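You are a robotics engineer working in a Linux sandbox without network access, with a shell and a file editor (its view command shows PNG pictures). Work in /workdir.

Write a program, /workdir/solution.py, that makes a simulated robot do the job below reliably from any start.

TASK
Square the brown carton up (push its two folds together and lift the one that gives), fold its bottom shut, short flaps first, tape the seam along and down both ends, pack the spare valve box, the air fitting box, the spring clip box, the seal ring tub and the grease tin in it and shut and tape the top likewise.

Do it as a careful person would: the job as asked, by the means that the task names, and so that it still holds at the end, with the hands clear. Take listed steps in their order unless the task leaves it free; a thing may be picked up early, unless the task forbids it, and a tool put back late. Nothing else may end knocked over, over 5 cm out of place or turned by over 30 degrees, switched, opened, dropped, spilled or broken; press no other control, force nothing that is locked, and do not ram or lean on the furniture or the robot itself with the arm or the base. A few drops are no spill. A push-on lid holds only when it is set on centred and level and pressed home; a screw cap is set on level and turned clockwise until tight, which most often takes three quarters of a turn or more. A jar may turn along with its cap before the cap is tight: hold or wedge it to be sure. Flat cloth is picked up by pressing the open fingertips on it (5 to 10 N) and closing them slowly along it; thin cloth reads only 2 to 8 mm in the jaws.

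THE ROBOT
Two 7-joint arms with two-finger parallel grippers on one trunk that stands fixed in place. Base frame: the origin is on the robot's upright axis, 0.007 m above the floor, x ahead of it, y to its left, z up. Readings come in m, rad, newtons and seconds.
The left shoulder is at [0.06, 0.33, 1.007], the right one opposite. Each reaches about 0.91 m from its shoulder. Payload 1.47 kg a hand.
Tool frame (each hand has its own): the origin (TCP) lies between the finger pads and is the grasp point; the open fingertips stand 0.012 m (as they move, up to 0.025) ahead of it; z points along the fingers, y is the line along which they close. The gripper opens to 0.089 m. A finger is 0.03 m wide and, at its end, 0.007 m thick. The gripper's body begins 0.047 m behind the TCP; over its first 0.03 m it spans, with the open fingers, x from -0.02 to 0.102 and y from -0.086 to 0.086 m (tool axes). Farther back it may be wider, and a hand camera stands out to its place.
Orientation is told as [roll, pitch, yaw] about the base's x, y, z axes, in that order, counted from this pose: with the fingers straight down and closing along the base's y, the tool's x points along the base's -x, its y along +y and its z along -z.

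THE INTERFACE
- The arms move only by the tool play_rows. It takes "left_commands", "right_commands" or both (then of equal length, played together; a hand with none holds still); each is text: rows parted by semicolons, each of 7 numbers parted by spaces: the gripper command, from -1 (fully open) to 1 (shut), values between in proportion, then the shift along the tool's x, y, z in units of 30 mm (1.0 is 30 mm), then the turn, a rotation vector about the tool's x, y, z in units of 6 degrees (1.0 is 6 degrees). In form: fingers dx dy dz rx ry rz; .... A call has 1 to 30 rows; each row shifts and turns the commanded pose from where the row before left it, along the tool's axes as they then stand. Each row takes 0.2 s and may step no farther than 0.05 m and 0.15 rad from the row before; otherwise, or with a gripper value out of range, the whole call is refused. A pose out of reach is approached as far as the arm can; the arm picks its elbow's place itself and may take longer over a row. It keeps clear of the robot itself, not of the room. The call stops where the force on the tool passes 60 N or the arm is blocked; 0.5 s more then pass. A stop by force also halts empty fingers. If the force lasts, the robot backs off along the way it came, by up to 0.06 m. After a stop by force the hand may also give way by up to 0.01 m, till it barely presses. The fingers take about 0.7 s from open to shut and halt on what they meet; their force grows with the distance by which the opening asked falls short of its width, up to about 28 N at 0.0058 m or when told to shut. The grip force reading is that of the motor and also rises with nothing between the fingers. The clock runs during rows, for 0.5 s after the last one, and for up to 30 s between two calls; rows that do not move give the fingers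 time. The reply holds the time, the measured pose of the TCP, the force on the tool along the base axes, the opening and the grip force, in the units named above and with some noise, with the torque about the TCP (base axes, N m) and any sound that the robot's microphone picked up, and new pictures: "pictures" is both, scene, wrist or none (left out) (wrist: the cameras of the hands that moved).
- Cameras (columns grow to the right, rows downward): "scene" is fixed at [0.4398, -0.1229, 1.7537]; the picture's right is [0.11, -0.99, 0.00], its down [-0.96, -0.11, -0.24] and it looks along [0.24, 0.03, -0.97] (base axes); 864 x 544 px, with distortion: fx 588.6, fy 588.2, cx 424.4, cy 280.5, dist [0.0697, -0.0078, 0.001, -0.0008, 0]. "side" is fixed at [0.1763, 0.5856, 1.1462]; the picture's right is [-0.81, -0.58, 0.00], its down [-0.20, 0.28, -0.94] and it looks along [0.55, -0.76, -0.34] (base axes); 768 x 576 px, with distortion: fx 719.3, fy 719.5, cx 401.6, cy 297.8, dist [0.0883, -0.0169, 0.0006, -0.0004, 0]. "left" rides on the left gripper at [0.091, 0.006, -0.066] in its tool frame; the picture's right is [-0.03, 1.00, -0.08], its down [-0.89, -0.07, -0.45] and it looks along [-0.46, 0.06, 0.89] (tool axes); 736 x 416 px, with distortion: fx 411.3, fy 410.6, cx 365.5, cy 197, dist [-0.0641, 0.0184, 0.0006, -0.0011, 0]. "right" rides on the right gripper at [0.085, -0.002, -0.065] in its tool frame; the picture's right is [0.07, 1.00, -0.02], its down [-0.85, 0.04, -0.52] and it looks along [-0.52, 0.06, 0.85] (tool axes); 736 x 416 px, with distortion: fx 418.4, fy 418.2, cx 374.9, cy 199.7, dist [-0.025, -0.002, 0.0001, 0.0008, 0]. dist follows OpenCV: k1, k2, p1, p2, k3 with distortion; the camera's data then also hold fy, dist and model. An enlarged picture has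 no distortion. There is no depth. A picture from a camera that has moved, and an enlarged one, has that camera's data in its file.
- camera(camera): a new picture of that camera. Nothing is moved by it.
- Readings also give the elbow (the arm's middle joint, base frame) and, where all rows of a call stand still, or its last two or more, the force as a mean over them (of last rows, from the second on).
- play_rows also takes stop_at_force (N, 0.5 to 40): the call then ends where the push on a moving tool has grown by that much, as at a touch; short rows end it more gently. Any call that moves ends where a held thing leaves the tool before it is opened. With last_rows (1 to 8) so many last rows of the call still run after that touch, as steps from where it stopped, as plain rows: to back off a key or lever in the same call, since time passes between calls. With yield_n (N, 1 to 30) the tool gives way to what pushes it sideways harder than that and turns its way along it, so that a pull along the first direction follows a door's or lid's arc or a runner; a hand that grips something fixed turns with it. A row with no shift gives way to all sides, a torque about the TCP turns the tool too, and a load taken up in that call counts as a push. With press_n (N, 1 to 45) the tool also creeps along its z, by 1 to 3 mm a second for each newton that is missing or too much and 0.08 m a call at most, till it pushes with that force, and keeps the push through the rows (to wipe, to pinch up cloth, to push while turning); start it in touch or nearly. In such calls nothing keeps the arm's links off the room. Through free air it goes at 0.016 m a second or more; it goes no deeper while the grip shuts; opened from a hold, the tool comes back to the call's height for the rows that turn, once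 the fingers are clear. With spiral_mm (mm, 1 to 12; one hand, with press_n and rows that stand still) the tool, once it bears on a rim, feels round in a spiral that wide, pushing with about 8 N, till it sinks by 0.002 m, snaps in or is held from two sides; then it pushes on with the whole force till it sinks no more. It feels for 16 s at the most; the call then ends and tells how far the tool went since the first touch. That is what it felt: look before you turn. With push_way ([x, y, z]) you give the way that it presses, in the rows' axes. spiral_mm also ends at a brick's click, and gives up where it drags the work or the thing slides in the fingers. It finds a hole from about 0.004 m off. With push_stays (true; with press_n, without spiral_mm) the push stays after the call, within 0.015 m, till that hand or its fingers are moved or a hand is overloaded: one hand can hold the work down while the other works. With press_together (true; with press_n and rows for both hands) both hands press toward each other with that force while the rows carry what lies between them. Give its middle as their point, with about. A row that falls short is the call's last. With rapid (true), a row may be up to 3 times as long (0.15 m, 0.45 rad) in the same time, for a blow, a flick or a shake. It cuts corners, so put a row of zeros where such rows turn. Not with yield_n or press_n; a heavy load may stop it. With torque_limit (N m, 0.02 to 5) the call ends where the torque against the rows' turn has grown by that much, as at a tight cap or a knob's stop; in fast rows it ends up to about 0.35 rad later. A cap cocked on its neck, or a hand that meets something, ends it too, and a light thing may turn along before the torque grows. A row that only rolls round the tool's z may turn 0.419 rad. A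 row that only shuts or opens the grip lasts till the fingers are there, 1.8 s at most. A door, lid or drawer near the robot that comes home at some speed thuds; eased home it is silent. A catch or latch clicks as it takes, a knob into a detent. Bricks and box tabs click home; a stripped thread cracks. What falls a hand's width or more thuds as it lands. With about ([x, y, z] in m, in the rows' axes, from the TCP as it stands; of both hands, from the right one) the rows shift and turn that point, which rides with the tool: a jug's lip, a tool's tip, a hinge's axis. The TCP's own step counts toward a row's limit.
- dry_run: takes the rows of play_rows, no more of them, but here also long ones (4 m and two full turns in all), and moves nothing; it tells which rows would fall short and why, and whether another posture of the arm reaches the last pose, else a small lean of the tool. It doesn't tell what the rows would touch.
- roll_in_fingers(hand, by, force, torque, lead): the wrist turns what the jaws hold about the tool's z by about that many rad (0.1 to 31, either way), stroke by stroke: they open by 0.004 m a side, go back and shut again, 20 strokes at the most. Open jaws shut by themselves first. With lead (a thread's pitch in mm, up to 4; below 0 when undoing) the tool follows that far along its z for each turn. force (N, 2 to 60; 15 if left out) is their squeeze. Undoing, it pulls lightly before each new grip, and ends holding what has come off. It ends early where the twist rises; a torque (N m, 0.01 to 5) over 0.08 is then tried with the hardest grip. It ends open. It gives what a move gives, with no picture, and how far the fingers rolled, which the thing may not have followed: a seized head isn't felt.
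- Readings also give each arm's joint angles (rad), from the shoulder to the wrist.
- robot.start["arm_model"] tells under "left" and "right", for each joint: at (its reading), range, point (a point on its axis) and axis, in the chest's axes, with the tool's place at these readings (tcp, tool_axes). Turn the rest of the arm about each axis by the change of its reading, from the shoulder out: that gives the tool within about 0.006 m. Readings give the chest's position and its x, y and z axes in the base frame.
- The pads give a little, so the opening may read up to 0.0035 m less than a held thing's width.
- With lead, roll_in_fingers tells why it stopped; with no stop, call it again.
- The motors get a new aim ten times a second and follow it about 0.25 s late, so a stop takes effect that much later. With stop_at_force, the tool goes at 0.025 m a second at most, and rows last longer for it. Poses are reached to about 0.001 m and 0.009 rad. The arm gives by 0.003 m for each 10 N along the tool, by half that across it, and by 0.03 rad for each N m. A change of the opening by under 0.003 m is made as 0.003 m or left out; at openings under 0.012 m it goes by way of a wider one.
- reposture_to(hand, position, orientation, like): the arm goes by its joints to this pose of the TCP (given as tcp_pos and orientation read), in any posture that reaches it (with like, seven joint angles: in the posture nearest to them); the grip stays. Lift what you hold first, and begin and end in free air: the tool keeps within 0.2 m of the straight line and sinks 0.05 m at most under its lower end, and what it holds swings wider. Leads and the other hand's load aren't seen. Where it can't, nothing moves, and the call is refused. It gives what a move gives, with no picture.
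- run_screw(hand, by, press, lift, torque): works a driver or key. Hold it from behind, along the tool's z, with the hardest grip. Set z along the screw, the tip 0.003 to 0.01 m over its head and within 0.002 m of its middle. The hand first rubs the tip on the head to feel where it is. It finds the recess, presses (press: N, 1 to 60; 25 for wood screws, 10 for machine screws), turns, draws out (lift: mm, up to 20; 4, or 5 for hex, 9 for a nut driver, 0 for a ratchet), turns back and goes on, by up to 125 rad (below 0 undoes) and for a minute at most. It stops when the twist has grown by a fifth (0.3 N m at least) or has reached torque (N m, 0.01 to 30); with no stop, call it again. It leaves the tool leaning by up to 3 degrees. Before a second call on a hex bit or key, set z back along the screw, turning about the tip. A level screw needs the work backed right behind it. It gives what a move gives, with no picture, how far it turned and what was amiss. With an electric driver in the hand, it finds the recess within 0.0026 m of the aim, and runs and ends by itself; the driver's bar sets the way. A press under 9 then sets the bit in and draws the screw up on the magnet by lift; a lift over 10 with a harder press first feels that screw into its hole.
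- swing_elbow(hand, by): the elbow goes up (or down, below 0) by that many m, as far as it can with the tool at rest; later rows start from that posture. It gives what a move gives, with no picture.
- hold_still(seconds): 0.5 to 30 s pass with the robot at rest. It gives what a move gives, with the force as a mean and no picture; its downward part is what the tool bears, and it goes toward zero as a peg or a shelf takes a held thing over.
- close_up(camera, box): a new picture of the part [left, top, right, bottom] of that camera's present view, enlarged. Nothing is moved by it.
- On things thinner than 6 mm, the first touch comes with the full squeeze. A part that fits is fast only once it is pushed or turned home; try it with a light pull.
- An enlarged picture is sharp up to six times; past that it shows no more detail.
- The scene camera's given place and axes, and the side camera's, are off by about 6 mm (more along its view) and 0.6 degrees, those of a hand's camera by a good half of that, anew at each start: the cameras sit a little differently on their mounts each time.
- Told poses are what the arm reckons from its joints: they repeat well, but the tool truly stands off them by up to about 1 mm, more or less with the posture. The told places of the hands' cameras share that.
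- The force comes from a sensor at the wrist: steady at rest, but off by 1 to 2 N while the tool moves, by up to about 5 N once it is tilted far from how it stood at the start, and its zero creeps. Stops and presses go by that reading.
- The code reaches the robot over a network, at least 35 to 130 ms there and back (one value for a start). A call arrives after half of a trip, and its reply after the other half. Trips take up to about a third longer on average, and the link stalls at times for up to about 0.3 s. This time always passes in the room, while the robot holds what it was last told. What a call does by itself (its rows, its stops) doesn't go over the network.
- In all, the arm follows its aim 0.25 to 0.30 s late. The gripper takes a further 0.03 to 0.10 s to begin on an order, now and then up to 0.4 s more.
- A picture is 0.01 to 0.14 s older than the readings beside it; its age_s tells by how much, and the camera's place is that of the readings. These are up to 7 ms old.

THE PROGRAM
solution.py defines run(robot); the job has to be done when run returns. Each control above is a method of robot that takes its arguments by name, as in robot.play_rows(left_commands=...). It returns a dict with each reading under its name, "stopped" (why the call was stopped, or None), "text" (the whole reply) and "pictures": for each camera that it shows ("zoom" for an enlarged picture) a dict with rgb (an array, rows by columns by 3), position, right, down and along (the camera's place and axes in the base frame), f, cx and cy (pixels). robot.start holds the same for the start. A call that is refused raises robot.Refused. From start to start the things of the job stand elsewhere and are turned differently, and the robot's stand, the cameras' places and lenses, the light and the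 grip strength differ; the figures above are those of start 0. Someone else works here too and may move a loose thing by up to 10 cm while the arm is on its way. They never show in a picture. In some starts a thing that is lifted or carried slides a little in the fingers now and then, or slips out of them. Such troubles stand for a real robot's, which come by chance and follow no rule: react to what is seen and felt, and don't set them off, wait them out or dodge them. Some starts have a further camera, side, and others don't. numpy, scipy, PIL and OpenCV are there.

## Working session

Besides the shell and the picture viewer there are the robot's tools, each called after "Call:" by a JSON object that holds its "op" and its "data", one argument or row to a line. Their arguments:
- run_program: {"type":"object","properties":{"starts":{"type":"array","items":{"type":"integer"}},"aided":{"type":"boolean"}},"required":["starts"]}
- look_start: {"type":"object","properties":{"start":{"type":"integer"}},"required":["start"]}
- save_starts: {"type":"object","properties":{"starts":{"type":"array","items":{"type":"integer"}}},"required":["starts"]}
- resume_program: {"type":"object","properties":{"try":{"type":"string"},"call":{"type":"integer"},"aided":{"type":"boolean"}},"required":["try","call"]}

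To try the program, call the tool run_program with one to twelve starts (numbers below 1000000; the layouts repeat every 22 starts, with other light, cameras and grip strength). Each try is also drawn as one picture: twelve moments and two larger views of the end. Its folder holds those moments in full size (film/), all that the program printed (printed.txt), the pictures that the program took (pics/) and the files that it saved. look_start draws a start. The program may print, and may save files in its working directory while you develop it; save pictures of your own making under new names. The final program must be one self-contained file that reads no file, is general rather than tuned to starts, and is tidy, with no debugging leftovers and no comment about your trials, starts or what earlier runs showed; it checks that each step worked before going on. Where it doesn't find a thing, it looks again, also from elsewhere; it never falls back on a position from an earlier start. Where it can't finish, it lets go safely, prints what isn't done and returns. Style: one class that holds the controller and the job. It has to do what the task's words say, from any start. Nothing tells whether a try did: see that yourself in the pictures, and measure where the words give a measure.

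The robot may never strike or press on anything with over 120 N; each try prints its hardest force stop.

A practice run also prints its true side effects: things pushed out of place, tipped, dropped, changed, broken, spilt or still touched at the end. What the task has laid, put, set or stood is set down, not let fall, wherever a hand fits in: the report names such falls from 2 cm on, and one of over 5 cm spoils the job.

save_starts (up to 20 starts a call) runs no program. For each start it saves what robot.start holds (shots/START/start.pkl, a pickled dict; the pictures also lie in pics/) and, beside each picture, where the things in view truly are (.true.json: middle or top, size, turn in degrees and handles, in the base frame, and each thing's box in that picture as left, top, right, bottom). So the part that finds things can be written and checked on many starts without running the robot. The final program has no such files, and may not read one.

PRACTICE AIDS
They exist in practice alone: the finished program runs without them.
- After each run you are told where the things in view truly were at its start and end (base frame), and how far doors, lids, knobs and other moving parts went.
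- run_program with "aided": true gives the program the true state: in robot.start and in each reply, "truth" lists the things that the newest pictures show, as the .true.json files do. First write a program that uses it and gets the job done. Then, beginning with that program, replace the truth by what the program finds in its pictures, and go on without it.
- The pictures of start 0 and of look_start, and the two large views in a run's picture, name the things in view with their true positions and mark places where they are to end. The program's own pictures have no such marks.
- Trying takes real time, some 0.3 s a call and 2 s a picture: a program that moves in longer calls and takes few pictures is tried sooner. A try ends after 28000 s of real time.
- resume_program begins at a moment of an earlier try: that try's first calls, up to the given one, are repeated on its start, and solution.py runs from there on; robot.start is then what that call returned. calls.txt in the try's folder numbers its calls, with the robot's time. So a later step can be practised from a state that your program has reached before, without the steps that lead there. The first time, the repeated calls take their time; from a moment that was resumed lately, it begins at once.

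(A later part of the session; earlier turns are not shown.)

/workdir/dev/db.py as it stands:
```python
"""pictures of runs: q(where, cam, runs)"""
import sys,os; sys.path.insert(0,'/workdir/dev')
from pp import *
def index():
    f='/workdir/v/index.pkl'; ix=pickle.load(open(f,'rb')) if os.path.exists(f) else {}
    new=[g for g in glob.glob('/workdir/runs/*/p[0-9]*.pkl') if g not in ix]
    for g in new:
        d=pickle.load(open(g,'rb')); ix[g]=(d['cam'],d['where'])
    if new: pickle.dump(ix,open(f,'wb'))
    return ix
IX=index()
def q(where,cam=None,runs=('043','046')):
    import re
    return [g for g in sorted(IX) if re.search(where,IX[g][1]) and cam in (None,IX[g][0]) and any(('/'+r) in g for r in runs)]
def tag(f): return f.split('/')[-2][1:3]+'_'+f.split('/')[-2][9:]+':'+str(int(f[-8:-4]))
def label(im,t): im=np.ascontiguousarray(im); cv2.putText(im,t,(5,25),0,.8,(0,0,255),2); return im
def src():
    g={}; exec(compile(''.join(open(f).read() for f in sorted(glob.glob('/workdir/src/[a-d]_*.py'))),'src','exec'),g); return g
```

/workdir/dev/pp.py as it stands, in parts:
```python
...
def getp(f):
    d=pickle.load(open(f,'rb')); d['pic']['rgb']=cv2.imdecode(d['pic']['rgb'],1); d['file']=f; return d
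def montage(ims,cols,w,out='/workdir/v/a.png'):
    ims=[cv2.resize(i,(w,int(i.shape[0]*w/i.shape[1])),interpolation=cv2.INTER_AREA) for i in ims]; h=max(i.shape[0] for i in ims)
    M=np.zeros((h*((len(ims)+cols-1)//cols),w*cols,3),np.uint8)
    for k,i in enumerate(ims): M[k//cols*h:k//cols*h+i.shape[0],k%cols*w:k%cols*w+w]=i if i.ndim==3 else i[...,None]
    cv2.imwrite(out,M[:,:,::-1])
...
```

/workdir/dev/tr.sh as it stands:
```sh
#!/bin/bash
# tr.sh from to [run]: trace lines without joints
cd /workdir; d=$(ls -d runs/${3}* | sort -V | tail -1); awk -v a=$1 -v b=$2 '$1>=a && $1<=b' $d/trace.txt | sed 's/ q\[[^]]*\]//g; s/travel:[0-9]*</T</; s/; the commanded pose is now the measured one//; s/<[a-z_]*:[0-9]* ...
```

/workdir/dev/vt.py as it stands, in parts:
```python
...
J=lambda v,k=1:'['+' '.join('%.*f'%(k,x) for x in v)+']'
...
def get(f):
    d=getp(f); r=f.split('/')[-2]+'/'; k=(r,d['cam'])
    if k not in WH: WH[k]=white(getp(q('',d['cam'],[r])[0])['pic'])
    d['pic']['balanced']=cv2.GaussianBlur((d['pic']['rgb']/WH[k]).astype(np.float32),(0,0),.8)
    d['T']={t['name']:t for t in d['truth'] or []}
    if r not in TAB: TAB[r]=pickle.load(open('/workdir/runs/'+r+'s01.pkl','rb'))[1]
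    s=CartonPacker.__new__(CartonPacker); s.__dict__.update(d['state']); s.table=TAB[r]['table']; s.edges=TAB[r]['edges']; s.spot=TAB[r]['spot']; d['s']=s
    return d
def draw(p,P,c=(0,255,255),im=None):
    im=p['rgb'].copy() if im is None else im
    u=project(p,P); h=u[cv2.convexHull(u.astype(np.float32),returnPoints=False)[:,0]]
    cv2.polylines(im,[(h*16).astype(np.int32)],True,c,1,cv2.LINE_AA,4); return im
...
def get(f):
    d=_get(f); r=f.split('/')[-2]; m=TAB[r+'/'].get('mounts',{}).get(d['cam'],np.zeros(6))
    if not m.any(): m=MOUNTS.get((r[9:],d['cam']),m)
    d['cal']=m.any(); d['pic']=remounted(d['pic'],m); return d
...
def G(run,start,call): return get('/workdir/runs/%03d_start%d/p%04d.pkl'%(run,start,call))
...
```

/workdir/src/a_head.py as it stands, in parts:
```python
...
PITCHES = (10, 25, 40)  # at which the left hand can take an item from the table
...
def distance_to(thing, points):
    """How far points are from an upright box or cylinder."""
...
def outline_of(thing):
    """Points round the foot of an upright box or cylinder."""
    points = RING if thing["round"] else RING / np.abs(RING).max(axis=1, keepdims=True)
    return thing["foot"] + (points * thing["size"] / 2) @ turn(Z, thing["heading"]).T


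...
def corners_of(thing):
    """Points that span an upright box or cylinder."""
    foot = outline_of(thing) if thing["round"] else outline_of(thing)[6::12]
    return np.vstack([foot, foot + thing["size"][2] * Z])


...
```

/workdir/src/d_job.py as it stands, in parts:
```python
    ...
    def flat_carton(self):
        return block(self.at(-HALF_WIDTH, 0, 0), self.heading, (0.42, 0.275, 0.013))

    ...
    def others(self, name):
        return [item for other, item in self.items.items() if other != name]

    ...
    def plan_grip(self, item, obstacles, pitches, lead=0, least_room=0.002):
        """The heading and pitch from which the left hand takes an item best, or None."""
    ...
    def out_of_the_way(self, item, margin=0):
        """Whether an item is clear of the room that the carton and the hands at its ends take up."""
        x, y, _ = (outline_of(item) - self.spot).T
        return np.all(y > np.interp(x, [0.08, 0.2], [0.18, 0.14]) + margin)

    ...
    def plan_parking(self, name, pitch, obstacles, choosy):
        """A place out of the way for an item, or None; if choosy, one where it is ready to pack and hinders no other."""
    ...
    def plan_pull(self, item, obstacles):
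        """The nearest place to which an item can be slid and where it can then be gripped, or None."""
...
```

```bash
cd /workdir && cat src/b_ctl.py; cat src/e_run.py
```

```text
class CartonPacker:
    """The controller and the job. A step that cannot be done raises RuntimeError."""

    def __init__(self, robot):
        self.robot = robot
        self.now = robot.start
        self.arms = {hand: self.read_arm(hand) for hand in HANDS}
        self.aim = {hand: self.pose(hand) for hand in HANDS}
        self.opening = {hand: self.now[hand + "_opening"] for hand in HANDS}
        self.holding = {hand: False for hand in HANDS}
        self.sounds = []
        self.whites = {}  # the table's colour in each camera
        self.mounts = {hand: np.zeros(6) for hand in HANDS}  # the shift and turn by which each camera is off
        self.table = 0.76  # its height: a guess for the first look, then felt
        self.edges = []  # its front and left edge, each as an inward normal and a distance
        self.spot = np.array([0.63, -0.15, self.table])  # where on it the carton is worked on
        self.brink = None  # where by its front edge a fallen tape gun is brought
        self.foot, self.heading, self.middle = None, ACROSS, ON_SIDE  # how the carton rests
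        self.seam_held = False  # whether the left hand keeps the flaps down
        self.items = {}  # those that are on the table
        self.packed = []
        self.gun = None  # the tape gun's pose on the table
        self.gun_home = None
        self.gun_in_hand = grip_on_gun()
        self.gun_as_gripped = None  # the slip that the camera tells while there is none
        self.gun_weight = None  # the force that the wrist reads while the gun touches nothing

    # ------------------------------------------------------------------------------------------------ kinematics

    def read_arm(self, hand):
        start = self.robot.start
        model = start["arm_model"][hand]
        axes, origin = np.array(start["chest axes"]), np.array(start["chest position"])
        return dict(at=np.array(model["at"]), range=np.array(model["range"]).T,
                    points=np.array(model["point"]) @ axes + origin,
                    axes=np.array([unit(axis) for axis in np.array(model["axis"]) @ axes]),
                    tcp=np.array(model["tcp"]) @ axes + origin,
                    rotation=Rotation.from_matrix((np.array(model["tool_axes"]) @ axes).T).as_matrix())

    def forward(self, hand, joints):
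        """The tool's pose at these joint angles, and the Jacobian."""
        arm = self.arms[hand]
        turns = Rotation.from_rotvec(arm["axes"] * (joints - arm["at"])[:, None]).as_matrix()
        rotation, shift = np.eye(3), np.zeros(3)
        points, axes = np.empty((7, 3)), np.empty((7, 3))
        for i in range(7):
            points[i], axes[i] = rotation @ arm["points"][i] + shift, rotation @ arm["axes"][i]
            rotation = rotation @ turns[i]
            shift = points[i] - rotation @ arm["points"][i]
        tcp = rotation @ arm["tcp"] + shift
        return (tcp, rotation @ arm["rotation"]), np.vstack([np.cross(axes, tcp - points).T, 0.3 * axes.T])

    def inverse(self, hand, pose, like=None):
        """Joint angles for a pose, near a posture; by default the one with the elbow up."""
        if like is None:
            side = 1 if hand == "left" else -1
            bearing = self.bearing(hand, pose[0])
            roll = wrap(heading_of(pose[1][:, 0]) - bearing)
            like = [-side * np.radians(bearing), 0.4, 0, 1.5, 0, 1.0, side * np.radians(roll)]
        joints = np.array(like, float)
        low, high = self.arms[hand]["range"]
        for _ in range(200):
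            (tcp, rotation), jacobian = self.forward(hand, joints)
            error = np.append(pose[0] - tcp, 0.3 * Rotation.from_matrix(pose[1] @ rotation.T).as_rotvec())
            size = np.linalg.norm(error)
            if size < 3e-4:
                return joints
            step = jacobian.T @ np.linalg.solve(jacobian @ jacobian.T + (1e-5 + 0.02 * size) * np.eye(6), error)
            joints = np.clip(joints + step * min(1, 0.4 / np.abs(step).max()), low + 0.02, high - 0.02)
        raise RuntimeError(f"the {hand} arm does not reach {np.round(pose[0], 3)}")

    def bearing(self, hand, point):
        return heading_of(point - self.arms[hand]["points"][0])

    def overreach(self, hand, pose):
        """By how much the wrist is too far from the shoulder in a pose."""
        along = pose[1][:, 2]
        wrist = pose[0] - 0.247 * along - self.arms[hand]["points"][0]
        return max(np.linalg.norm(wrist - 0.076 * unit(wrist - along * (wrist @ along))) - 0.632, 0)

    def within_reach(self, hand, pose):
        return self.overreach(hand, pose) == 0

    # ---------------------------------------------------------------------------------------------------- motion

    def call(self, control, **arguments):
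        """Uses one of the robot's controls, takes in its reply, and checks that nothing held is lost."""
        reply = getattr(self.robot, control)(**arguments)
        if "left_tcp_pos" in reply:
            self.now = reply
        if reply.get("stopped") or "out of reach" in reply["text"]:
            self.aim = {hand: self.pose(hand) for hand in HANDS}
        for line in reply["text"].splitlines():
            if line.startswith("heard:"):
                self.sounds += [sound.strip() for sound in line[6:].split(",")]
        for hand in HANDS:
            if self.holding[hand] and not self.has_hold(hand):
                self.holding[hand] = False
                self.aim[hand] = self.pose(hand)
                raise RuntimeError(f"what the {hand} hand held has slipped out")
        return reply

    def pose(self, hand):
        rotation = Rotation.from_euler("xyz", self.now[hand + "_orientation"]).as_matrix() @ DOWN
        return np.array(self.now[hand + "_tcp_pos"]), rotation

    def force(self, hand):
        return np.array(self.now[hand + "_wrist_force"])

    def has_hold(self, hand):
        return self.now[hand + "_opening"] > 0.004 and self.now[hand + "_finger_force"] > 1.5

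    def move(self, speed=0.2, spin=40, **ways):
        """Takes the hands named (left=, right=) through a pose or a list of poses, in step.

        With stop_at_force, it returns whether a touch ended the move.
        """
        options = {key: ways.pop(key) for key in list(ways) if key not in HANDS}
        ways = {hand: [way] if isinstance(way, tuple) else way for hand, way in ways.items()}
        steps, last = [], {hand: self.aim[hand] for hand in ways}
        for poses in zip(*ways.values()):
            goal = dict(zip(ways, poses))
            shifts = {hand: goal[hand][0] - last[hand][0] for hand in ways}
            turns = {hand: Rotation.from_matrix(last[hand][1].T @ goal[hand][1]).as_rotvec() for hand in ways}
            seconds = max(max(np.linalg.norm(shifts[hand]) / speed, np.degrees(np.linalg.norm(turns[hand])) / spin)
                          for hand in ways)
            for part in np.linspace(0, 1, int(seconds / 0.2) + 2)[1:]:
                steps.append({hand: (last[hand][0] + part * shifts[hand],
                                     last[hand][1] @ Rotation.from_rotvec(part * turns[hand]).as_matrix())
                              for hand in ways})
            last = goal
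        for first in range(0, len(steps), 30):
            chunk = steps[first:first + 30]
            commands = {hand + "_commands": ";".join(self.row(hand, step[hand]) for step in chunk) for hand in ways}
            reply = self.call("play_rows", **commands, **options)
            if "out of reach" in reply["text"]:
                raise RuntimeError("a pose was out of reach")
            if not reply["stopped"]:
                continue
            if "left the tool" not in reply["stopped"]:
                if "stop_at_force" in options:
                    return True
                raise RuntimeError("a move was stopped: " + reply["stopped"])
            done = np.argmin([sum(np.linalg.norm(step[hand][0] - self.aim[hand][0])
                                  + 0.1 * np.linalg.norm(step[hand][1] - self.aim[hand][1]) for hand in ways)
                              for step in chunk])
            rest = {hand: [step[hand] for step in steps[first + done:]] for hand in ways}
            return self.move(speed, spin, **rest, **options)
        return False

    def row(self, hand, pose):
        """The row that takes a hand on from its aim to a pose, which becomes its aim."""
        position, rotation = self.aim[hand]
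        self.aim[hand] = pose
        numbers = [np.clip(1 - 2 * self.opening[hand] / OPEN, -1, 1), *(rotation.T @ (pose[0] - position) / 0.03),
                   *(Rotation.from_matrix(rotation.T @ pose[1]).as_rotvec(degrees=True) / 6)]
        return " ".join(f"{number:.5f}" for number in numbers)

    def move_pairs(self, pairs, **options):
        return self.move(left=[pair[0] for pair in pairs], right=[pair[1] for pair in pairs], **options)

    def shift(self, hand, *steps, **options):
        """Moves a hand by one vector after another."""
        return self.move(**{hand: [shifted(self.aim[hand], by) for by in np.cumsum(steps, axis=0)]}, **options)

    def fingers(self, hand, opening):
        self.opening[hand] = opening
        self.move(**{hand: self.aim[hand]})

    def travel(self, hand, pose, like=None):
        """Takes an arm through free air to a pose, in a chosen posture."""
        if all(np.allclose(new, old, atol=0.01) for new, old in zip(pose, self.aim[hand])):
            return
        goal = self.inverse(hand, pose, like)
        for parts in (1, 3, 8):
            start = np.array(self.now[hand + "_joint angles"])
            try:
                for part in range(1, parts + 1):
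                    joints = start + (goal - start) * part / parts
                    self.reposture(hand, pose if part == parts else self.forward(hand, joints)[0], joints)
                return
            except self.robot.Refused:
                continue
        raise RuntimeError(f"the {hand} arm found no way to {np.round(pose[0], 3)}")

    def reposture(self, hand, pose, joints):
        for _ in range(3):
            reply = self.call("reposture_to", hand=hand, position=pose[0].tolist(), like=joints.tolist(),
                              orientation=Rotation.from_matrix(pose[1] @ DOWN).as_euler("xyz").tolist())
            self.aim[hand] = self.pose(hand)
            if not reply["stopped"]:
                return
            if "left the tool" not in reply["stopped"]:
                break
        raise RuntimeError("a move was stopped: " + reply["stopped"])

    def rest(self, hand):
        self.travel(hand, resting(hand))

    def hooking(self, hand, top, to_edge, way, *obstacles):
        """The pose from which to drag a thing by a vector: behind its edge or, if that is too far off, on its top."""
        poses = []
        for behind, twist, pitch in itertools.product((True, False), (0, 25, 50, 75), (20, 35, 45, 52, 58)):
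            heading = self.bearing(hand, top) + twist
            offset = to_edge + 0.009 + 0.016 * abs(sin(heading - heading_of(way)))
            pose = touching(top - (offset * unit(way) + 0.007 * Z if behind else 0.01 * Z), Z, tool(heading, pitch))
            points = np.vstack([hand_points(shifted(pose, part * way), 0.02) for part in (0, 0.5, 1)])
            if all(distance_to(thing, points).min() > 0.01 for thing in obstacles):
                poses.append(pose)
        if not poses:
            raise RuntimeError("a thing lies where the fingers cannot get at it")
        return min(poses, key=lambda pose: self.overreach(hand, pose))

    def drag(self, hand, pose, way, opening=0.02, press=20):
        """Lowers the fingers to a pose and slides a thing by a vector; if they land on it, they press on it."""
        self.fingers(hand, opening)
        self.travel(hand, shifted(pose, 0.09 * Z))
        self.move(**{hand: shifted(pose, 0.06 * Z)}, speed=0.05)
        if self.move(**{hand: pose}, stop_at_force=3):
            if self.pose(hand)[0][2] - pose[0][2] > 0.028:
                raise RuntimeError("something is in the fingers' way")
            self.shift(hand, -press / STIFFNESS * Z, speed=0.04)
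        self.shift(hand, way + 0.009 * unit(way), speed=0.07)
        self.shift(hand, 0.1 * Z)


def run(robot):
    CartonPacker(robot).do_job()
```

```bash
cd /workdir && sed -n 1,400p src/d_job.py
```

```text
    # ------------------------------------------------------------------------------------------ clearing the table

    def get_bearings(self):
        """Finds the table and what is on it, and picks the spot to work on."""
        for hand in HANDS:
            self.rest(hand)
        self.calibrate("right")
        pictures = self.calibrate("left")
        self.find_edges(pictures)
        self.look_at_sleeve()
        self.rest("right")
        self.look_for_items()
        self.feel_table()
        self.find_edges(pictures)
        self.look_for_gun()
        self.gun_home = self.gun
        normal, distance = self.edges[0]
        x = max(0.615, (distance + 0.07 * normal[1]) / normal[0] + 0.133)
        y = min(-0.05, 0.33 - np.sqrt(max(0.7 ** 2 - (x - 0.06) ** 2, 0)))
        self.spot = np.array([x, y, self.table])
        self.brink = (distance + 0.085) * normal + 0.56 * np.cross(normal, Z)

    def feel_table(self):
        """Finds the table's height by touching it where it is bare."""
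        things = [*self.items.values(), self.flat_carton()]
        free = max((point for point in self.table_points(0.05) if self.within_reach("left", (point, tool(0, 8)))),
                   key=lambda point: min(distance_to(thing, point)[0] for thing in things))
        self.travel("left", touching(free + 0.12 * Z, Z, tool(self.bearing("left", free), 15)))
        self.opening["left"] = 0
        self.shift("left", -0.09 * Z, speed=0.08)
        if not self.shift("left", -0.07 * Z, stop_at_force=3):
            raise RuntimeError("the table was not felt")
        position, rotation = self.pose("left")
        self.table = (position + rotation @ [-0.0135, 0, TIP[2] - 0.002])[2] - 0.0025
        self.shift("left", 0.1 * Z)

    def table_points(self, margin):
        """A grid over the left part of the table."""
        points = np.array([(x, y, self.table) for x in np.arange(0.46, 0.9, 0.015) for y in np.arange(-0.1, 0.5, 0.015)])
        return points[self.inside_table(points) > margin]

    def inside_table(self, points):
        return np.min([points @ normal - distance for normal, distance in self.edges], axis=0)

    def flat_carton(self):
        return block(self.at(-HALF_WIDTH, 0, 0), self.heading, (0.42, 0.275, 0.013))

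    def standing_carton(self):
        return block(self.spot, ASKEW, (0.26, 0.19, 0.2))

    def others(self, name):
        return [item for other, item in self.items.items() if other != name]

    def grip_pose(self, item, heading, pitch, lead=0):
        point = item["foot"] + lead * level(heading) + (item["size"][2] - 0.008) * Z
        return placed(point, tool(heading, pitch), np.array([0, 0, 0.012]))

    def room_for_hand(self, pose, item, obstacles):
        points = hand_points(pose, item["size"][1] + 0.016)
        return min([distance_to(thing, points).min() for thing in obstacles], default=1)

    def plan_grip(self, item, obstacles, pitches, lead=0, least_room=0.002):
        """The heading and pitch from which the left hand takes an item best, or None."""
        bearing = self.bearing("left", item["foot"])
        headings = bearing + np.arange(-90, 91, 15) if item["round"] else item["heading"] + np.array([0, 180])
        choices = []
        for heading, pitch in itertools.product(headings, pitches):
            pose = self.grip_pose(item, heading, pitch, lead)
            aside = abs(wrap(heading - bearing))
            if aside < 125 and self.within_reach("left", pose) and self.within_reach("left", shifted(pose, 0.1 * Z)):
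                room = self.room_for_hand(pose, item, obstacles)
                if room > least_room:
                    choices.append((min(room, 0.015) - 3e-5 * (aside + abs(pitch)), heading, pitch))
        return max(choices)[1:] if choices else None

    def out_of_the_way(self, item, margin=0):
        """Whether an item is clear of the room that the carton and the hands at its ends take up."""
        x, y, _ = (outline_of(item) - self.spot).T
        return np.all(y > np.interp(x, [0.08, 0.2], [0.18, 0.14]) + margin)

    def ready_to_pack(self, name, items):
        """Whether an item is out of the carton's way and can be gripped as its slot asks."""
        item, kind = items[name], ITEMS[name]
        obstacles = [self.standing_carton()] + [items[other] for other in items if other != name]
        return self.out_of_the_way(item) and bool(self.plan_grip(item, obstacles, [kind["pitch"]], kind["lead"]))

    def plan_parking(self, name, pitch, obstacles, choosy):
        """A place out of the way for an item, or None; if choosy, one where it is ready to pack and hinders no other."""
        ready = [name] + [other for other in self.items if other != name and self.ready_to_pack(other, self.items)]
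        points = self.table_points(0.035)
        points = points[(points[:, 1] > self.spot[1] + 0.18) & (distance_to(self.items[name], points) > 0)
                        & (np.min([distance_to(thing, points) for thing in obstacles], axis=0) > 0.03)]
        ranges = np.linalg.norm((points - self.arms["left"]["points"][0])[:, :2], axis=1)
        cost = np.abs(ranges - 0.66 - 0.004 * ITEMS[name]["pitch"]) + 0.3 * np.abs(points[:, 1] - 0.28)
        for room, aside in itertools.product((0.012, 0.004), (0, 30, -30, 60, -60, 90)):
            for point in points[np.argsort(cost)]:
                item = dict(self.items[name], foot=point, heading=self.bearing("left", point) + aside)
                outline, pose = outline_of(item), self.grip_pose(item, item["heading"], pitch)
                if not (self.within_reach("left", shifted(pose, 0.1 * Z + 0.008 * X))
                        and self.inside_table(outline).min() > 0.008 + room and self.out_of_the_way(item, 0.008)
                        and min(distance_to(thing, outline).min() for thing in obstacles) > 0.01 + room
                        and self.room_for_hand(pose, item, obstacles) > room):
                    continue
                grown = dict(item, size=np.add(item["size"], (room, room, 0)), foot=point + 0.008 * X)
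                if not choosy or all(self.ready_to_pack(other, {**self.items, name: grown}) for other in ready):
                    return item
        return None

    def plan_pull(self, item, obstacles):
        """The nearest place to which an item can be slid and where it can then be gripped, or None."""
        points, outline = self.table_points(0.07), outline_of(item)
        points = points[np.argsort(np.linalg.norm(points - item["foot"], axis=1))][4:]
        for gap, point in itertools.product((0.012, 0), points):
            path = np.vstack([outline + part * (point - item["foot"]) for part in np.linspace(0.1, 1, 10)])
            beyond = dict(item, foot=point + 0.025 * level(self.bearing("left", point)))
            if (all(distance_to(thing, path).min() > gap for thing in obstacles)
                    and self.plan_grip(dict(item, foot=point), obstacles, (10, 25), least_room=0.01)
                    and self.plan_grip(beyond, [], (10, 25))):
                return point
        return None

    def make_room(self):
        """Puts aside the items that are in the carton's way or too far off to be gripped."""
        for _ in range(12):
            self.look_for_items()
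            waiting = [name for name, item in self.items.items()
                       if not (self.out_of_the_way(item) and self.plan_grip(item, [], PITCHES))]
            if not waiting:
                return
            self.rearrange(waiting, self.flat_carton())
        raise RuntimeError("the items could not be put aside")

    def rearrange(self, names, carton):
        """Parks one of these items. If none can be gripped, it slides one clear, or else clears a lane for that."""
        names = sorted(names, key=lambda name: self.items[name]["foot"][0])
        if any(self.put_aside(name, [carton]) for name in names):
            return
        for name in names:
            point = self.plan_pull(self.items[name], self.others(name) + [carton])
            if point is not None:
                self.pull(name, point)
                return
        for name in names:
            foot, point = self.items[name]["foot"], self.plan_pull(self.items[name], [carton])
            if point is None:
                continue
            lane = block((foot + point) / 2, heading_of(point - foot), (np.linalg.norm(point - foot) + 0.14, 0.14, 0.005))
            gaps = {other: distance_to(lane, outline_of(self.items[other])).min() for other in self.items if other != name}
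            if any(self.put_aside(other, [carton, lane]) for other in sorted(gaps, key=gaps.get)):
                return
        raise RuntimeError("these cannot be reached or put aside: " + ", ".join(names))

    def put_aside(self, name, avoid):
        """Moves an item to a parking place; returns whether there is a way to do that."""
        obstacles = self.others(name) + avoid
        for choosy, room, pitch in itertools.product((True, False), (0.01, 0.002), PITCHES):
            grip = self.plan_grip(self.items[name], obstacles, [pitch], least_room=room)
            parked = grip and self.plan_parking(name, pitch, obstacles, choosy)
            if parked:
                if self.pick(name, *grip):
                    self.park(name, parked, pitch)
                return True
        return False

    def pull(self, name, point):
        """Slides an item to a point with the nearer hand or, if that gets no hold on it, nearer with both."""
        foot = self.items[name]["foot"]
        hand = "left" if foot[1] > 0 else "right"
        if self.look_closely(hand, name, self.grip_pose(self.items[name], self.bearing(hand, foot), 45, -0.03)):
            item = self.items[name]
            way = point - item["foot"]
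            behind = np.arange(0, 0.07, 0.002)
            to_edge = behind[distance_to(item, item["foot"] - np.outer(behind, unit(way))) < 0.003].max()
            self.drag(hand, self.hooking(hand, item["foot"] + item["size"][2] * Z, to_edge, way), way, press=7)
            self.rest(hand)
            self.look_for_items()
            if np.linalg.norm(self.items[name]["foot"] - item["foot"]) < 0.015 and self.middle == ON_SIDE:
                self.draw_in(self.items[name])

    def draw_in(self, item):
        """Slides an item nearer between the fingertips of both hands, which need not get behind it for that."""
        def hands(x, gap, back=0, lift=0):
            outline = outline_of(item)
            ys = outline[np.abs(outline[:, 0] - x) < 0.006, 1]
            return [touching(np.array([x - back, y + side * gap, self.table + 0.027 + lift]), side * Y, tool(-28 * side, 58))
                    for side, y in ((1, ys.max()), (-1, ys.min()))]

        x = min(item["foot"][0] - np.arange(0, 0.022, 0.003),
                key=lambda x: max(0.006, *map(self.overreach, HANDS, hands(x, -0.004))))
        for hand, pose in zip(HANDS, hands(x, 0.04, 0.03, 0.1)):
            self.travel(hand, pose)
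            self.opening[hand] = 0
        self.move_pairs([hands(x, 0.025, 0, 0.05)], speed=0.07)
        self.move_pairs([hands(x, 0.025, 0, 0.005)], stop_at_force=4)
        if max(self.pose(hand)[0][2] for hand in HANDS) < hands(x, 0, 0, 0.016)[0][0][2]:
            self.move_pairs([hands(x, 0.02), hands(x, -0.005), hands(x, -0.005, 0.06), hands(x, 0.025, 0.06)], speed=0.04)
        self.move_pairs([hands(x, 0.04, 0.06, 0.1)])
        for hand in HANDS:
            self.rest(hand)

    def pick(self, name, heading, pitch, lead=0):
        """Lifts an item with the left hand, unless it is no longer where it was; returns whether it did."""
        if not self.look_closely("left", name, self.grip_pose(self.items[name], heading, pitch)):
            return False
        item = self.items[name]
        if not item["round"]:
            heading += wrap(2 * (item["heading"] - heading)) / 2
        pose = self.grip_pose(item, heading, pitch, lead)
        self.opening["left"] = max(item["size"][1:]) + 0.016
        self.move(left=[shifted(pose, 0.055 * Z), shifted(pose, 0.032 * Z)], speed=0.12)
        if self.move(left=pose, stop_at_force=5):
            raise RuntimeError(f"the fingers do not get round the {name}")
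        self.grip(item)
        self.move(left=shifted(pose, 0.07 * Z), speed=0.12)
        return True

    def grip(self, item):
        """Closes the left fingers on an item; on a box no harder than it takes, since its card would crush.

        A box may lie on either of its long faces, so its larger width is tried first.
        """
        widths = [item["size"][1]] if item["round"] else sorted(item["size"][1:], reverse=True)
        for width, squeeze in itertools.product(widths, [0.01] if item["round"] else (0.0026, 0.0038, 0.005, 0.0062)):
            self.fingers("left", width - squeeze)
            if self.now["left_finger_force"] > 5.5:
                self.holding["left"] = True
                item["size"][1:] = self.now["left_opening"] + 0.001, item["size"][1:].sum() - width
                return
            self.fingers("left", width + 0.004)
        raise RuntimeError("an item was not felt between the fingers")

    def set_down(self, item, pose, dodge):
        """Lowers the held item to a pose and lets go; if it meets something on the way, it dodges by a vector."""
        for dodges in range(3):
            if dodges:
                self.shift("left", 0.006 * Z, dodge, speed=0.04)
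            self.move(left=shifted(pose, dodges * dodge - 0.008 * Z), stop_at_force=3)
            if self.pose("left")[0][2] - pose[0][2] < 0.014:
                break
        self.holding["left"] = False
        self.fingers("left", item["size"][1] + 0.007)

    def park(self, name, parked, pitch):
        parked["size"] = self.items[name]["size"]
        pose = self.grip_pose(parked, parked["heading"], pitch)
        self.move(left=[self.halfway(shifted(pose, 0.07 * Z)), shifted(pose, 0.07 * Z), shifted(pose, 0.03 * Z)])
        self.set_down(parked, pose, -0.025 * Y)
        self.shift("left", 0.1 * Z)
        self.items[name] = parked

    def halfway(self, pose):
        """A pose halfway to another, by which the left hand turns the way that its wrist allows."""
        position, rotation = self.aim["left"]
        bearing = self.bearing("left", position)
        here, there = (wrap(heading_of(axes[:, 0]) - bearing) for axes in (rotation, pose[1]))
        return (position + pose[0]) / 2, turn(Z, (there - here) / 2) @ rotation

    # --------------------------------------------------------------------------------------------- squaring it up

    def at(self, along, across, height):
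        """A point by the carton: along its length toward the left, across it away from the robot, over the table."""
        return self.foot + along * level(self.heading) + across * level(self.heading - 90) + height * Z

    def square_up(self):
        for _ in range(9):
            angle = self.look_at_sleeve()
            if angle > 81:
                return
            if angle > 14:
                self.set_creases()
            else:
                self.open_sleeve()
        raise RuntimeError("the carton does not stay square")

    def at_folds(self, angle, force, across=(0, 0)):
        """The poses in which the hands push on the sleeve's two folds with a force, while it is open by an angle."""
        edge, give, climb = np.array([-0.015, 0, 0.0215]), force / STIFFNESS, np.interp(angle, [55, 90], [0, 0.06])
        left = self.at(HALF_LENGTH + 0.002 - give - climb * cos(angle), across[0], 0.001 + climb * sin(angle))
        right = self.at(give - HALF_LENGTH - 0.003 - 2 * HALF_WIDTH * cos(angle), across[1],
                        2 * HALF_WIDTH * sin(angle) - 0.005 - angle / 15000)
        return (placed(left, tool(self.heading, -np.clip(angle - 60, 0, 35)), edge),
                placed(right, tool(self.heading - 180), edge))

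    def room_by_gun(self, pose, opening):
        """How far the right hand keeps from the gun in a pose."""
        origin, axes = self.gun
        points = np.vstack([hand_points(pose, opening), hand_points(pose, 0.4 * opening)])
        parts = [block(origin + axes @ [x, y, 0], heading_of(axes[:, 0]), (length, width, 0.04), length == width)
                 for x, y, length, width in GUN_PARTS]
        return min(distance_to(part, points).min() for part in parts)

    def plan_clasp(self):
        """How far off its middle each hand reaches its fold of the flat carton and keeps clear of the gun, or None."""
        choices = []
        for across in itertools.product((0, -0.04, 0.04, -0.07, 0.07, -0.1, 0.1), repeat=2):
            poses = self.at_folds(2, -16, across)
            room = self.room_by_gun(poses[1], 0.055)
            if np.ptp(across) < 0.15 and room > 0.003 and all(map(self.within_reach, HANDS, poses)):
                choices.append((min(room, 0.009) - 0.001 * (np.abs(across).sum() + 2 * np.ptp(across)), across))
        return max(choices)[1] if choices else None

    def nudge_sleeve(self):
        """Slides the flat carton away from the gun: by its right fold if the shut fingers fit in, else by its face."""
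        fold = -HALF_LENGTH - 2 * HALF_WIDTH
        places = [(fold - 0.015, across) for across in sorted(np.linspace(-0.12, 0.12, 13), key=abs)]
        choices = [*itertools.product((0.012, 0.003), places), (0, (fold + 0.12, 0))]
        for (room, place), pitch in itertools.product(choices, (0, 15, 30, 45)):
            pose = touching(self.at(*place, 0.002), Z, tool(self.heading - 90, pitch))
            if self.within_reach("right", shifted(pose, 0.09 * Z)) and self.room_by_gun(pose, 0) > room:
                self.drag("right", pose, 0.045 * level(self.heading), opening=0)
                return
        raise RuntimeError("the flat carton cannot be reached")

    def open_sleeve(self):
        """Slides the flat carton to the spot; if it has the folds by their middle, it pushes them and lifts the right one."""
        self.look_for_gun()
        across = self.plan_clasp()
        if across is None:
            self.nudge_sleeve()
            return
        beside = self.at_folds(2, -16, across)
        for hand, pose in zip(HANDS[::-1], beside[::-1]):
            self.travel(hand, shifted(pose, 0.09 * Z - 0.02 * X))
            self.opening[hand] = 0.055
        self.move_pairs([[shifted(pose, height * Z) for pose in beside] for height in (0.08, 0.065)], speed=0.1)
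        if not self.move_pairs([[shifted(pose, 0.002 * Z) for pose in beside]], stop_at_force=4):
            self.move_pairs([self.at_folds(2, force, across) for force in (-8, 7)], speed=0.025)
            self.foot, self.heading = self.spot, ACROSS
            self.move_pairs([self.at_folds(2, 7, across)], speed=0.06, spin=10)
            if any(across):
                self.move_pairs([self.at_folds(2, -10, across)], speed=0.05)
            else:
                self.move_pairs([self.at_folds(2, 24)], speed=0.025)
                arc = [(5, 24), (10, 18), (20, 10), (30, 6), (45, 4), (60, 3), (75, 2), (90, 1), (100, 1)]
                self.move_pairs([self.at_folds(*step) for step in arc], speed=0.045)
                self.move_pairs([self.at_folds(angle, -4) for angle in (85, 70, 55, 40)] + [self.at_folds(25, -25)], speed=0.1)
        self.move(**{hand: shifted(self.aim[hand], 0.15 * Z + side * 0.03 * level(self.heading) - 0.02 * X)
                     for hand, side in zip(HANDS, (1, -1))})

    def set_creases(self):
        """Pins the half open carton by a flap and folds it well past square, so that it springs back to square."""
        away, edge = level(self.heading - 90), np.array([-0.015, 0, 0.0215])
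        pin = placed(self.at(-0.02, -0.121, 0), tool(self.heading - 180, 0, 55))
        self.travel("left", shifted(pin, 0.11 * Z - 0.09 * away), POSTURE_PIN)
        self.opening.update(left=0, right=0.055)
        self.move(left=[shifted(pin, 0.018 * Z - 0.03 * away), shifted(pin, 0.018 * Z)], speed=0.1)
        self.move(left=shifted(pin, -0.003 * Z), speed=0.03)

        def on_fold(angle, gap=0.003):
            point = self.at(-HALF_LENGTH - gap - 2 * HALF_WIDTH * cos(angle), 0, 2 * HALF_WIDTH * sin(angle) - 0.012)
            return placed(point, tool(self.heading - 180, -20), edge)

        def on_wall(angle, gap=BOARD):
            point = self.at(-HALF_LENGTH - 0.158 * cos(angle) - gap * sin(angle), 0,
                            BOARD + 0.158 * sin(angle) - gap * cos(angle))
            return placed(point, tool(self.heading - 180, -np.clip(110 - angle, 0, 20)), edge)

        self.travel("right", shifted(on_fold(16, 0.02), 0.15 * Z))
        self.move(right=on_fold(16, 0.02))
        self.move(right=[on_fold(angle) for angle in (20, 35, 50, 70, 85)]
                  + [on_wall(angle) for angle in (95, 105, 120, 135)], speed=0.07)
        self.call("hold_still", seconds=14)
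        self.move(right=[on_wall(angle, 0.008) for angle in (120, 100, 80, 65)], speed=0.08)
        self.shift("right", 0.12 * Z)
        self.shift("left", 0.022 * Z, -0.06 * away, 0.2 * Z + 0.15 * Y)

    # ------------------------------------------------------------------------------------------ turning it about

    def clasp(self, point, heading, pitch, inward, gap):
        """The poses of both hands with their fingertips a gap away from the carton's end walls."""
        return [touching(point + side * (HALF_LENGTH + BOARD + gap) * level(heading), side * level(heading),
                         tool(heading - 90, pitch) @ turn(X, -side * inward)) for side in (1, -1)]

    def tip_over(self, *rests):
        """Tips the carton away from the robot between both hands, a quarter turn for each rest that is given."""
        def hands(foot, heading, height, tipped, gap):
            offset = turn(level(heading), tipped) @ (0.03 * Z - 0.03 * level(heading - 90))
            return self.clasp(foot + height * Z + offset, heading, 75 - tipped, 65, gap)

        for hand, pose in zip(HANDS, hands(self.foot, self.heading, 0.21, 0, 0.06)):
            self.travel(hand, pose, POSTURE_TIP[hand])
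            self.opening[hand] = 0
        for middle in rests:
            here = (self.foot, self.heading)
            self.move_pairs([hands(*here, 0.19, 0, 0.05), hands(*here, self.middle, 0, 0.04)], speed=0.1)
            before = self.force("left") - self.force("right")
            self.move_pairs([hands(*here, self.middle, 0, -0.007)], speed=0.05)
            if (self.force("left") - self.force("right") - before) @ level(self.heading) < 5:
                raise RuntimeError("the carton was not felt between the hands")
            self.move_pairs([hands(self.foot + part * (self.spot - self.foot),
                                   self.heading + part * (ACROSS - self.heading), 0.19, 90 * part, -0.007)
                             for part in np.linspace(0, 1, 7)] + [hands(self.spot, ACROSS, middle + 0.012, 90, -0.007)],
                            speed=0.15, spin=35)
            self.foot, self.heading, self.middle = self.spot, ACROSS, middle
            self.move_pairs([hands(self.spot, ACROSS, middle - 0.002, 90, -0.007)], speed=0.03)
            self.move_pairs([hands(self.spot, ACROSS, middle, 90, 0.03)], speed=0.06)
            self.move_pairs([hands(self.spot, ACROSS, 0.21, tipped, 0.06) for tipped in (90, 45, 0)])
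        self.move_pairs([hands(self.spot, ACROSS, 0.3, 0, 0.08)])
```

```bash
cd /workdir && cat dev/vt.py dev/t26.py dev/t27.py dev/t35.py; cat runs/062_start174/log.txt | tail -30
```

```text
"""offline harness for the vision"""
import sys,json,time; sys.path.insert(0,'/workdir/dev')
from db import *
G_=src(); globals().update({k:v for k,v in G_.items() if not k.startswith('__')})
np.set_printoptions(precision=2,suppress=True,linewidth=220)
J=lambda v,k=1:'['+' '.join('%.*f'%(k,x) for x in v)+']'
def white(p):
    P=np.array([(x,y,.76) for x in np.arange(.55,.85,.01) for y in np.arange(-.65,.3,.01)]); uv=project(p,P).round().astype(int)
    ok=(uv>=0).all(1)&(uv<p['rgb'].shape[1::-1]).all(1); c=p['rgb'][uv[ok,1],uv[ok,0]]; m=c.min(1)
    return np.median(c[m>=.85*np.percentile(m,85)],0)
WH={};TAB={}
def get(f):
    d=getp(f); r=f.split('/')[-2]+'/'; k=(r,d['cam'])
    if k not in WH: WH[k]=white(getp(q('',d['cam'],[r])[0])['pic'])
    d['pic']['balanced']=cv2.GaussianBlur((d['pic']['rgb']/WH[k]).astype(np.float32),(0,0),.8)
    d['T']={t['name']:t for t in d['truth'] or []}
    if r not in TAB: TAB[r]=pickle.load(open('/workdir/runs/'+r+'s01.pkl','rb'))[1]
    s=CartonPacker.__new__(CartonPacker); s.__dict__.update(d['state']); s.table=TAB[r]['table']; s.edges=TAB[r]['edges']; s.spot=TAB[r]['spot']; d['s']=s
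    return d
def draw(p,P,c=(0,255,255),im=None):
    im=p['rgb'].copy() if im is None else im
    u=project(p,P); h=u[cv2.convexHull(u.astype(np.float32),returnPoints=False)[:,0]]
    cv2.polylines(im,[(h*16).astype(np.int32)],True,c,1,cv2.LINE_AA,4); return im
def dots(im,u,c=(255,0,255)):
    u=np.round(u).astype(int); ok=(u>=0).all(1)&(u<im.shape[1::-1]).all(1); im[u[ok,1],u[ok,0]]=c; return im
MOUNTS=pickle.load(open('/workdir/v/mounts.pkl','rb'))
_get=get
def get(f):
    d=_get(f); r=f.split('/')[-2]; m=TAB[r+'/'].get('mounts',{}).get(d['cam'],np.zeros(6))
    if not m.any(): m=MOUNTS.get((r[9:],d['cam']),m)
    d['cal']=m.any(); d['pic']=remounted(d['pic'],m); return d
_get2=get
def get(f):
    if int(f.split('/')[-2][:3])<48: return _get2(f)
    d=getp(f); s=CartonPacker.__new__(CartonPacker); s.__dict__.update(d['state']); d['s']=s; c=d['cam']
    d['pic']['balanced']=cv2.GaussianBlur((d['pic']['rgb']/(s.whites[c] if c in s.whites else white(d['pic']))).astype(np.float32),(0,0),.8)
    d['pic']=remounted(d['pic'],s.mounts.get(c,np.zeros(6))); d['T']={t['name']:t for t in d['truth'] or []}; d['cal']=True; return d
def G(run,start,call): return get('/workdir/runs/%03d_start%d/p%04d.pkl'%(run,start,call))
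def get(f):
    d=getp(f); s=CartonPacker.__new__(CartonPacker); s.__dict__.update(d['state']); d['s']=s; c=d['cam']; k=(f[:-9],c)
    if k not in WH: WH[k]=table_colour(getp(next(g for g in sorted(glob.glob(f[:-9]+'p0*.pkl')) if pickle.load(open(g,'rb'))['cam']==c))['pic'],.76)
    d['pic']=remounted(balanced(d['pic'],WH[k]),s.mounts.get(c,np.zeros(6))); d['T']={t['name']:t for t in d['truth'] or []}; d['cal']=True; return d
"""regression of all finders on stored pictures; prints results to a pickle for comparison"""
import sys; sys.path.insert(0,'dev')
from vt import *
from multiprocessing import Pool
cv2.setNumThreads(1)
def job(f):
    d=get(f); s=d['s']; p=d['pic']; w=d['where']; out={}
    s.pose=lambda h: d['pose'][h]
    if w.startswith(('take_gun','measure_gun')):
        r=s.find_gun_in_hand(p); out['inhand']=None if r is None else r*[1e3,1e3,1e3,1]
    elif w.startswith(('look_for_gun','look_closely_at_gun')):
        r=s.find_gun(p); out['gun']=r and np.array([*(r[0][:2]*1e3),heading_of(r[1][:,0]),r[1][2,2]])
    elif w.startswith('look_at_carton') or w.startswith('look_at_seam'):
        shut=not('turn_askew' in w or 'pack' in w)
        r=s.find_carton(p,shut); out['carton']=None if r is None else np.array([*(s.foot[:2]*1e3),s.heading,100*s.dbg[0]])
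    elif w.startswith(('look_for_items','look_closely:')) and ('170' not in f or int(f[-8:-4])<130):
        for n in ITEMS:
            if n not in s.packed:
                r=s.find_item(p,n); out[n]=r and np.array([*(r['foot'][:2]*1e3),r['size'][1]*1e3,100*r['share']])
    return [((tag(f),k),v) for k,v in out.items()]
fs=q('','',sys.argv[2:]) if 0 else sorted(sum([glob.glob('/workdir/runs/%s*/p*.pkl'%r) for r in sys.argv[2:]],[]))
with Pool(2) as P: R=dict(sum(P.map(job,fs,8),[]))
pickle.dump(R,open('v/reg_%s.pkl'%sys.argv[1],'wb')); print(len(R),sum(v is None for v in R.values()))
import pickle,numpy as np,sys
np.set_printoptions(precision=1,suppress=True)
a,b=(pickle.load(open('v/reg_%s.pkl'%n,'rb')) for n in sys.argv[1:3])
for k in a:
    if k in b and ((a[k] is None)!=(b[k] is None) or a[k] is not None and np.abs(a[k]-b[k])[:4 if k[1]=='inhand' else 3].max()>1.2): print(k,a[k],b[k])
import sys; sys.path.insert(0,'dev')
from vt import *
ims=[]
for c in (39,41,179):
    d=G(62,170,c); s=d['s']; p=d['pic']; print(d['where'],s.whites)
    for sat in (.15,.22,.3,.4):
        ITEMS['air fitting box']['colour']=((37,85),sat); r=s.find_item(p,'air fitting box'); print(sat,r and (r['foot']*1e3,r['size']*1e3,round(r['heading']),round(r['share'],2)))
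        if sat in(.15,.3):
            im=p['rgb'].copy(); im[coloured(p['balanced'],(37,85),sat)]//=2; ims.append(im)
montage(ims,2,560)
STEP 0 get_bearings call 0 t 0
  37 sleeve -1.2 [660 -96] 103.3 share 0.85 {}
  44 gun ('[782 -562]', -7, 1)
  44 table 0.7513 [ 0.623  -0.086   0.7513] [(6, 0.48), (-84, -0.402)]
STEP 1 make_room call 44 t 66
! 94 these cannot be reached or put aside: spring clip box rearrange:1003<make_room:982
! 97 these cannot be reached or put aside: spring clip box rearrange:1003<make_room:982
! 100 these cannot be reached or put aside: spring clip box rearrange:1003<make_room:982
! 103 these cannot be reached or put aside: spring clip box rearrange:1003<make_room:982
! 106 these cannot be reached or put aside: spring clip box rearrange:1003<make_room:982
! 109 these cannot be reached or put aside: spring clip box rearrange:1003<make_room:982
Stopped: these cannot be reached or put aside: spring clip box. Not done: make room; square the carton up; fold the bottom shut; tape the bottom; stand it upright; pack the items; fold the top shut; tape the top; put the tape gun back
```

```bash
cd /workdir && ls runs/062_start174/*.pkl | tail -30 | xargs -n1 basename | tr '\n' ' '; cat > dev/t36.py <<'E'
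import sys; sys.path.insert(0,'dev')
from vt import *
fs=sorted(glob.glob('runs/062_start174/p*.pkl'))
for f in fs:
    d=getp('/workdir/'+f)
    if d['where'].startswith('look_for_items') and int(f[-8:-4])<100:
        print(f[-8:-4],{k[:6]:(J(v['foot'][:2]*1e3,0),round(v['heading'])) for k,v in d['state']['items'].items()})
d=G(62,174,96) if 0 else get('/workdir/'+fs[-1]); s=d['s']
n='spring clip box'; it=s.items[n]; ob=s.others(n)+[s.flat_carton()]
print(it, s.out_of_the_way(it), s.plan_grip(it,[],PITCHES), s.plan_grip(it,ob,PITCHES), s.plan_pull(it,ob), s.plan_pull(it,[s.flat_carton()]), distance_to(s.flat_carton(),outline_of(it)).min())
for p in PITCHES: print(p,[ (lambda r:r and r['foot'])(s.plan_parking(n,p,ob,c)) for c in (True,False)])
im=d['pic']['rgb'].copy()
for t in ob+[it]: draw(d['pic'],corners_of(t),im=im)
d0=get('/workdir/'+[f for f in fs if getp('/workdir/'+f)['where'].startswith('look_for_items')][0])
montage([d0['pic']['rgb'],im],2,736)
E
python3 dev/t36.py
```

```text
p0034.pkl p0036.pkl p0037.pkl p0039.pkl p0044.pkl p0047.pkl p0049.pkl p0060.pkl p0062.pkl p0073.pkl p0075.pkl p0084.pkl p0094.pkl p0095.pkl p0096.pkl p0097.pkl p0098.pkl p0099.pkl p0100.pkl p0101.pkl p0102.pkl p0103.pkl p0104.pkl p0105.pkl p0106.pkl p0107.pkl p0108.pkl p0109.pkl p0110.pkl p0111.pkl 0039 {}
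0047 {'spare ': ('[495 187]', 263), 'spring': ('[826 34]', 204), 'seal r': ('[797 141]', 152), 'air fi': ('[605 253]', 95), 'grease': ('[589 106]', 89)}
0060 {'spare ': ('[494 186]', 83), 'spring': ('[830 32]', 24), 'seal r': ('[801 139]', 143), 'air fi': ('[606 253]', 274), 'grease': ('[670 320]', -1)}
0073 {'spare ': ('[494 186]', 83), 'spring': ('[830 32]', 24), 'seal r': ('[790 275]', -4), 'air fi': ('[606 253]', 95), 'grease': ('[672 320]', 58)}
0084 {'spare ': ('[494 186]', 82), 'spring': ('[830 32]', 24), 'seal r': ('[791 276]', 143), 'air fi': ('[606 253]', 275), 'grease': ('[672 320]', 57)}
0094 {'spare ': ('[494 186]', 262), 'spring': ('[830 32]', 24), 'seal r': ('[791 276]', 6), 'air fi': ('[606 253]', 95), 'grease': ('[672 320]', 57)}
0097 {'spare ': ('[494 186]', 82), 'spring': ('[777 34]', 5), 'seal r': ('[791 276]', 161), 'air fi': ('[606 253]', 95), 'grease': ('[672 320]', 57)}
{'foot': array([0.78, 0.03, 0.75]), 'heading': np.float64(5.061578985542951), 'size': array([0.07, 0.04, 0.03]), 'round': False, 'share': np.float64(0.7021346894623675)} False (np.float64(5.061578985542951), 25) None None None -0.021716293988230592
10 [array([0.79, 0.36, 0.75]), array([0.79, 0.36, 0.75])]
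25 [array([0.79, 0.36, 0.75]), array([0.79, 0.36, 0.75])]
40 [array([0.79, 0.36, 0.75]), array([0.79, 0.36, 0.75])]
```

View /workdir/v/a.png

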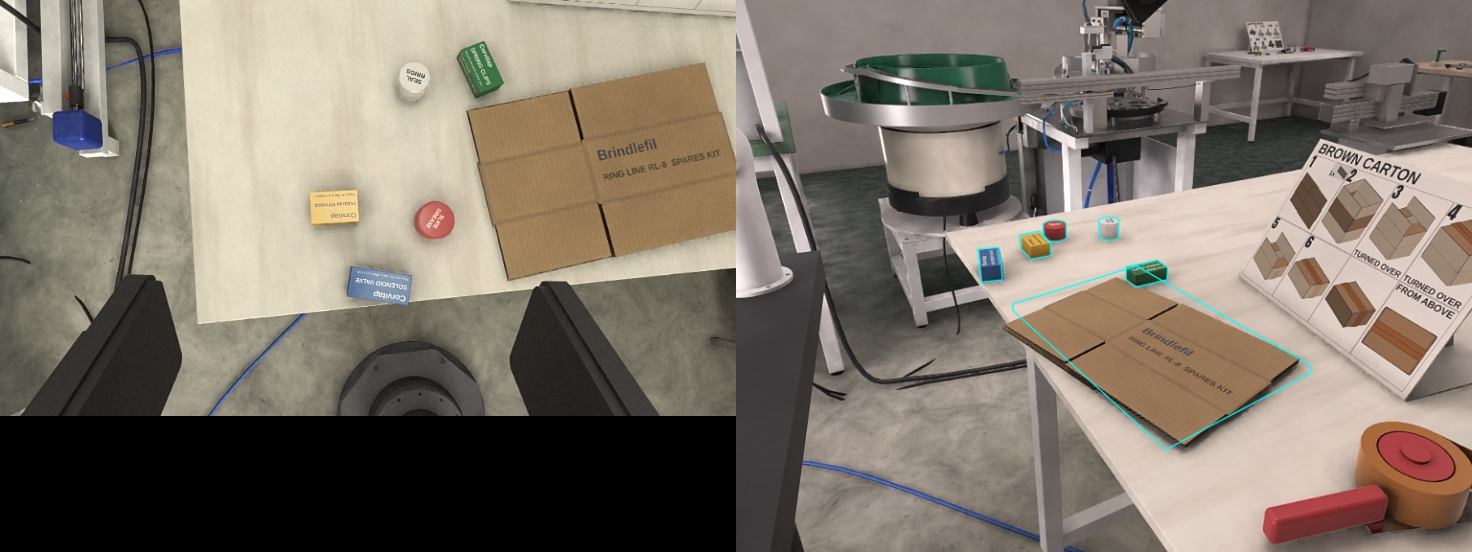

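```bash
cd /workdir && dev/tr.sh 74 94 062_start174 | cut -c1-230; cat > dev/t37.py <<'E'
import sys; sys.path.insert(0,'dev')
from vt import *
d=G(62,174,75); s=d['s']
n='spring clip box'; it=s.items[n]; ob=s.others(n)+[s.flat_carton()]
print(it['foot'],s.plan_pull(it,ob))
E
python3 dev/t37.py
```

```text
74 113 T l p[745 64 862] F[-0.2 0.2 -0.1] o88.8/0 
75 113 look_closely:785 left
76 115 fingers:491 l p[745 65 862] F[0.1 0.4 0.1] o19.6/0 
77 116 T l p[837 0 901] F[-0.1 0.2 0.1] o19.6/0 
78 118 drag:541 l p[836 0 872] F[0.0 0.4 0.3] o19.6/0 
79 121 drag:542 l p[837 -0 812] F[0.0 0.2 -0.1] o19.6/0 
80 123 drag:546 l p[794 115 812] F[0.1 0.3 -0.1] o19.6/0 
81 124 drag:547 l p[794 116 910] F[-0.2 0.5 0.1] o19.6/0 
82 127 T l p[520 239 1269] F[0.0 0.1 0.1] o19.6/0 
83 129 fingers:491 l p[520 240 1270] F[0.1 0.1 -0.2] o88.4/0 
84 129 look_for_items:773 left
85 133 T l p[782 112 880] F[0.1 0.1 0.1] o88.4/0 
86 136 T r p[782 -50 880] F[-2.3 -0.2 -0.4] o88.8/0 
87 138 draw_in:1045 l p[812 98 829] F[-0.2 0.2 0.0] o0.0/22 r p[812 -33 830] F[-2.2 -0.4 -0.3] o0.0/22 
88 141 draw_in:1046 l p[812 98 784] F[0.0 0.5 0.0] o0.0/22 r p[812 -33 785] F[-2.1 -0.1 -0.7] o0.0/22 
89 146 draw_in:1048 l p[752 98 779] F[0.0 0.4 0.0] o0.0/22 r p[752 -33 780] F[-2.1 -0.2 -0.4] o0.0/22 
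90 147 draw_in:1049 l p[752 113 880] F[-0.2 0.0 -0.1] o0.0/22 r p[752 -49 879] F[-1.9 0.2 -0.4] o0.0/22 
91 149 T l p[519 240 1271] F[-0.1 0.6 0.7] o0.0/22 
92 152 T r p[519 -470 1270] F[-1.6 -0.1 -0.3] o0.0/23 
93 153 fingers:491 l p[520 240 1270] F[0.0 0.2 0.0] o88.8/0 
94 153 look_for_items:773<make_room:977 left
[0.83 0.03 0.75] [0.79 0.14 0.75]
```

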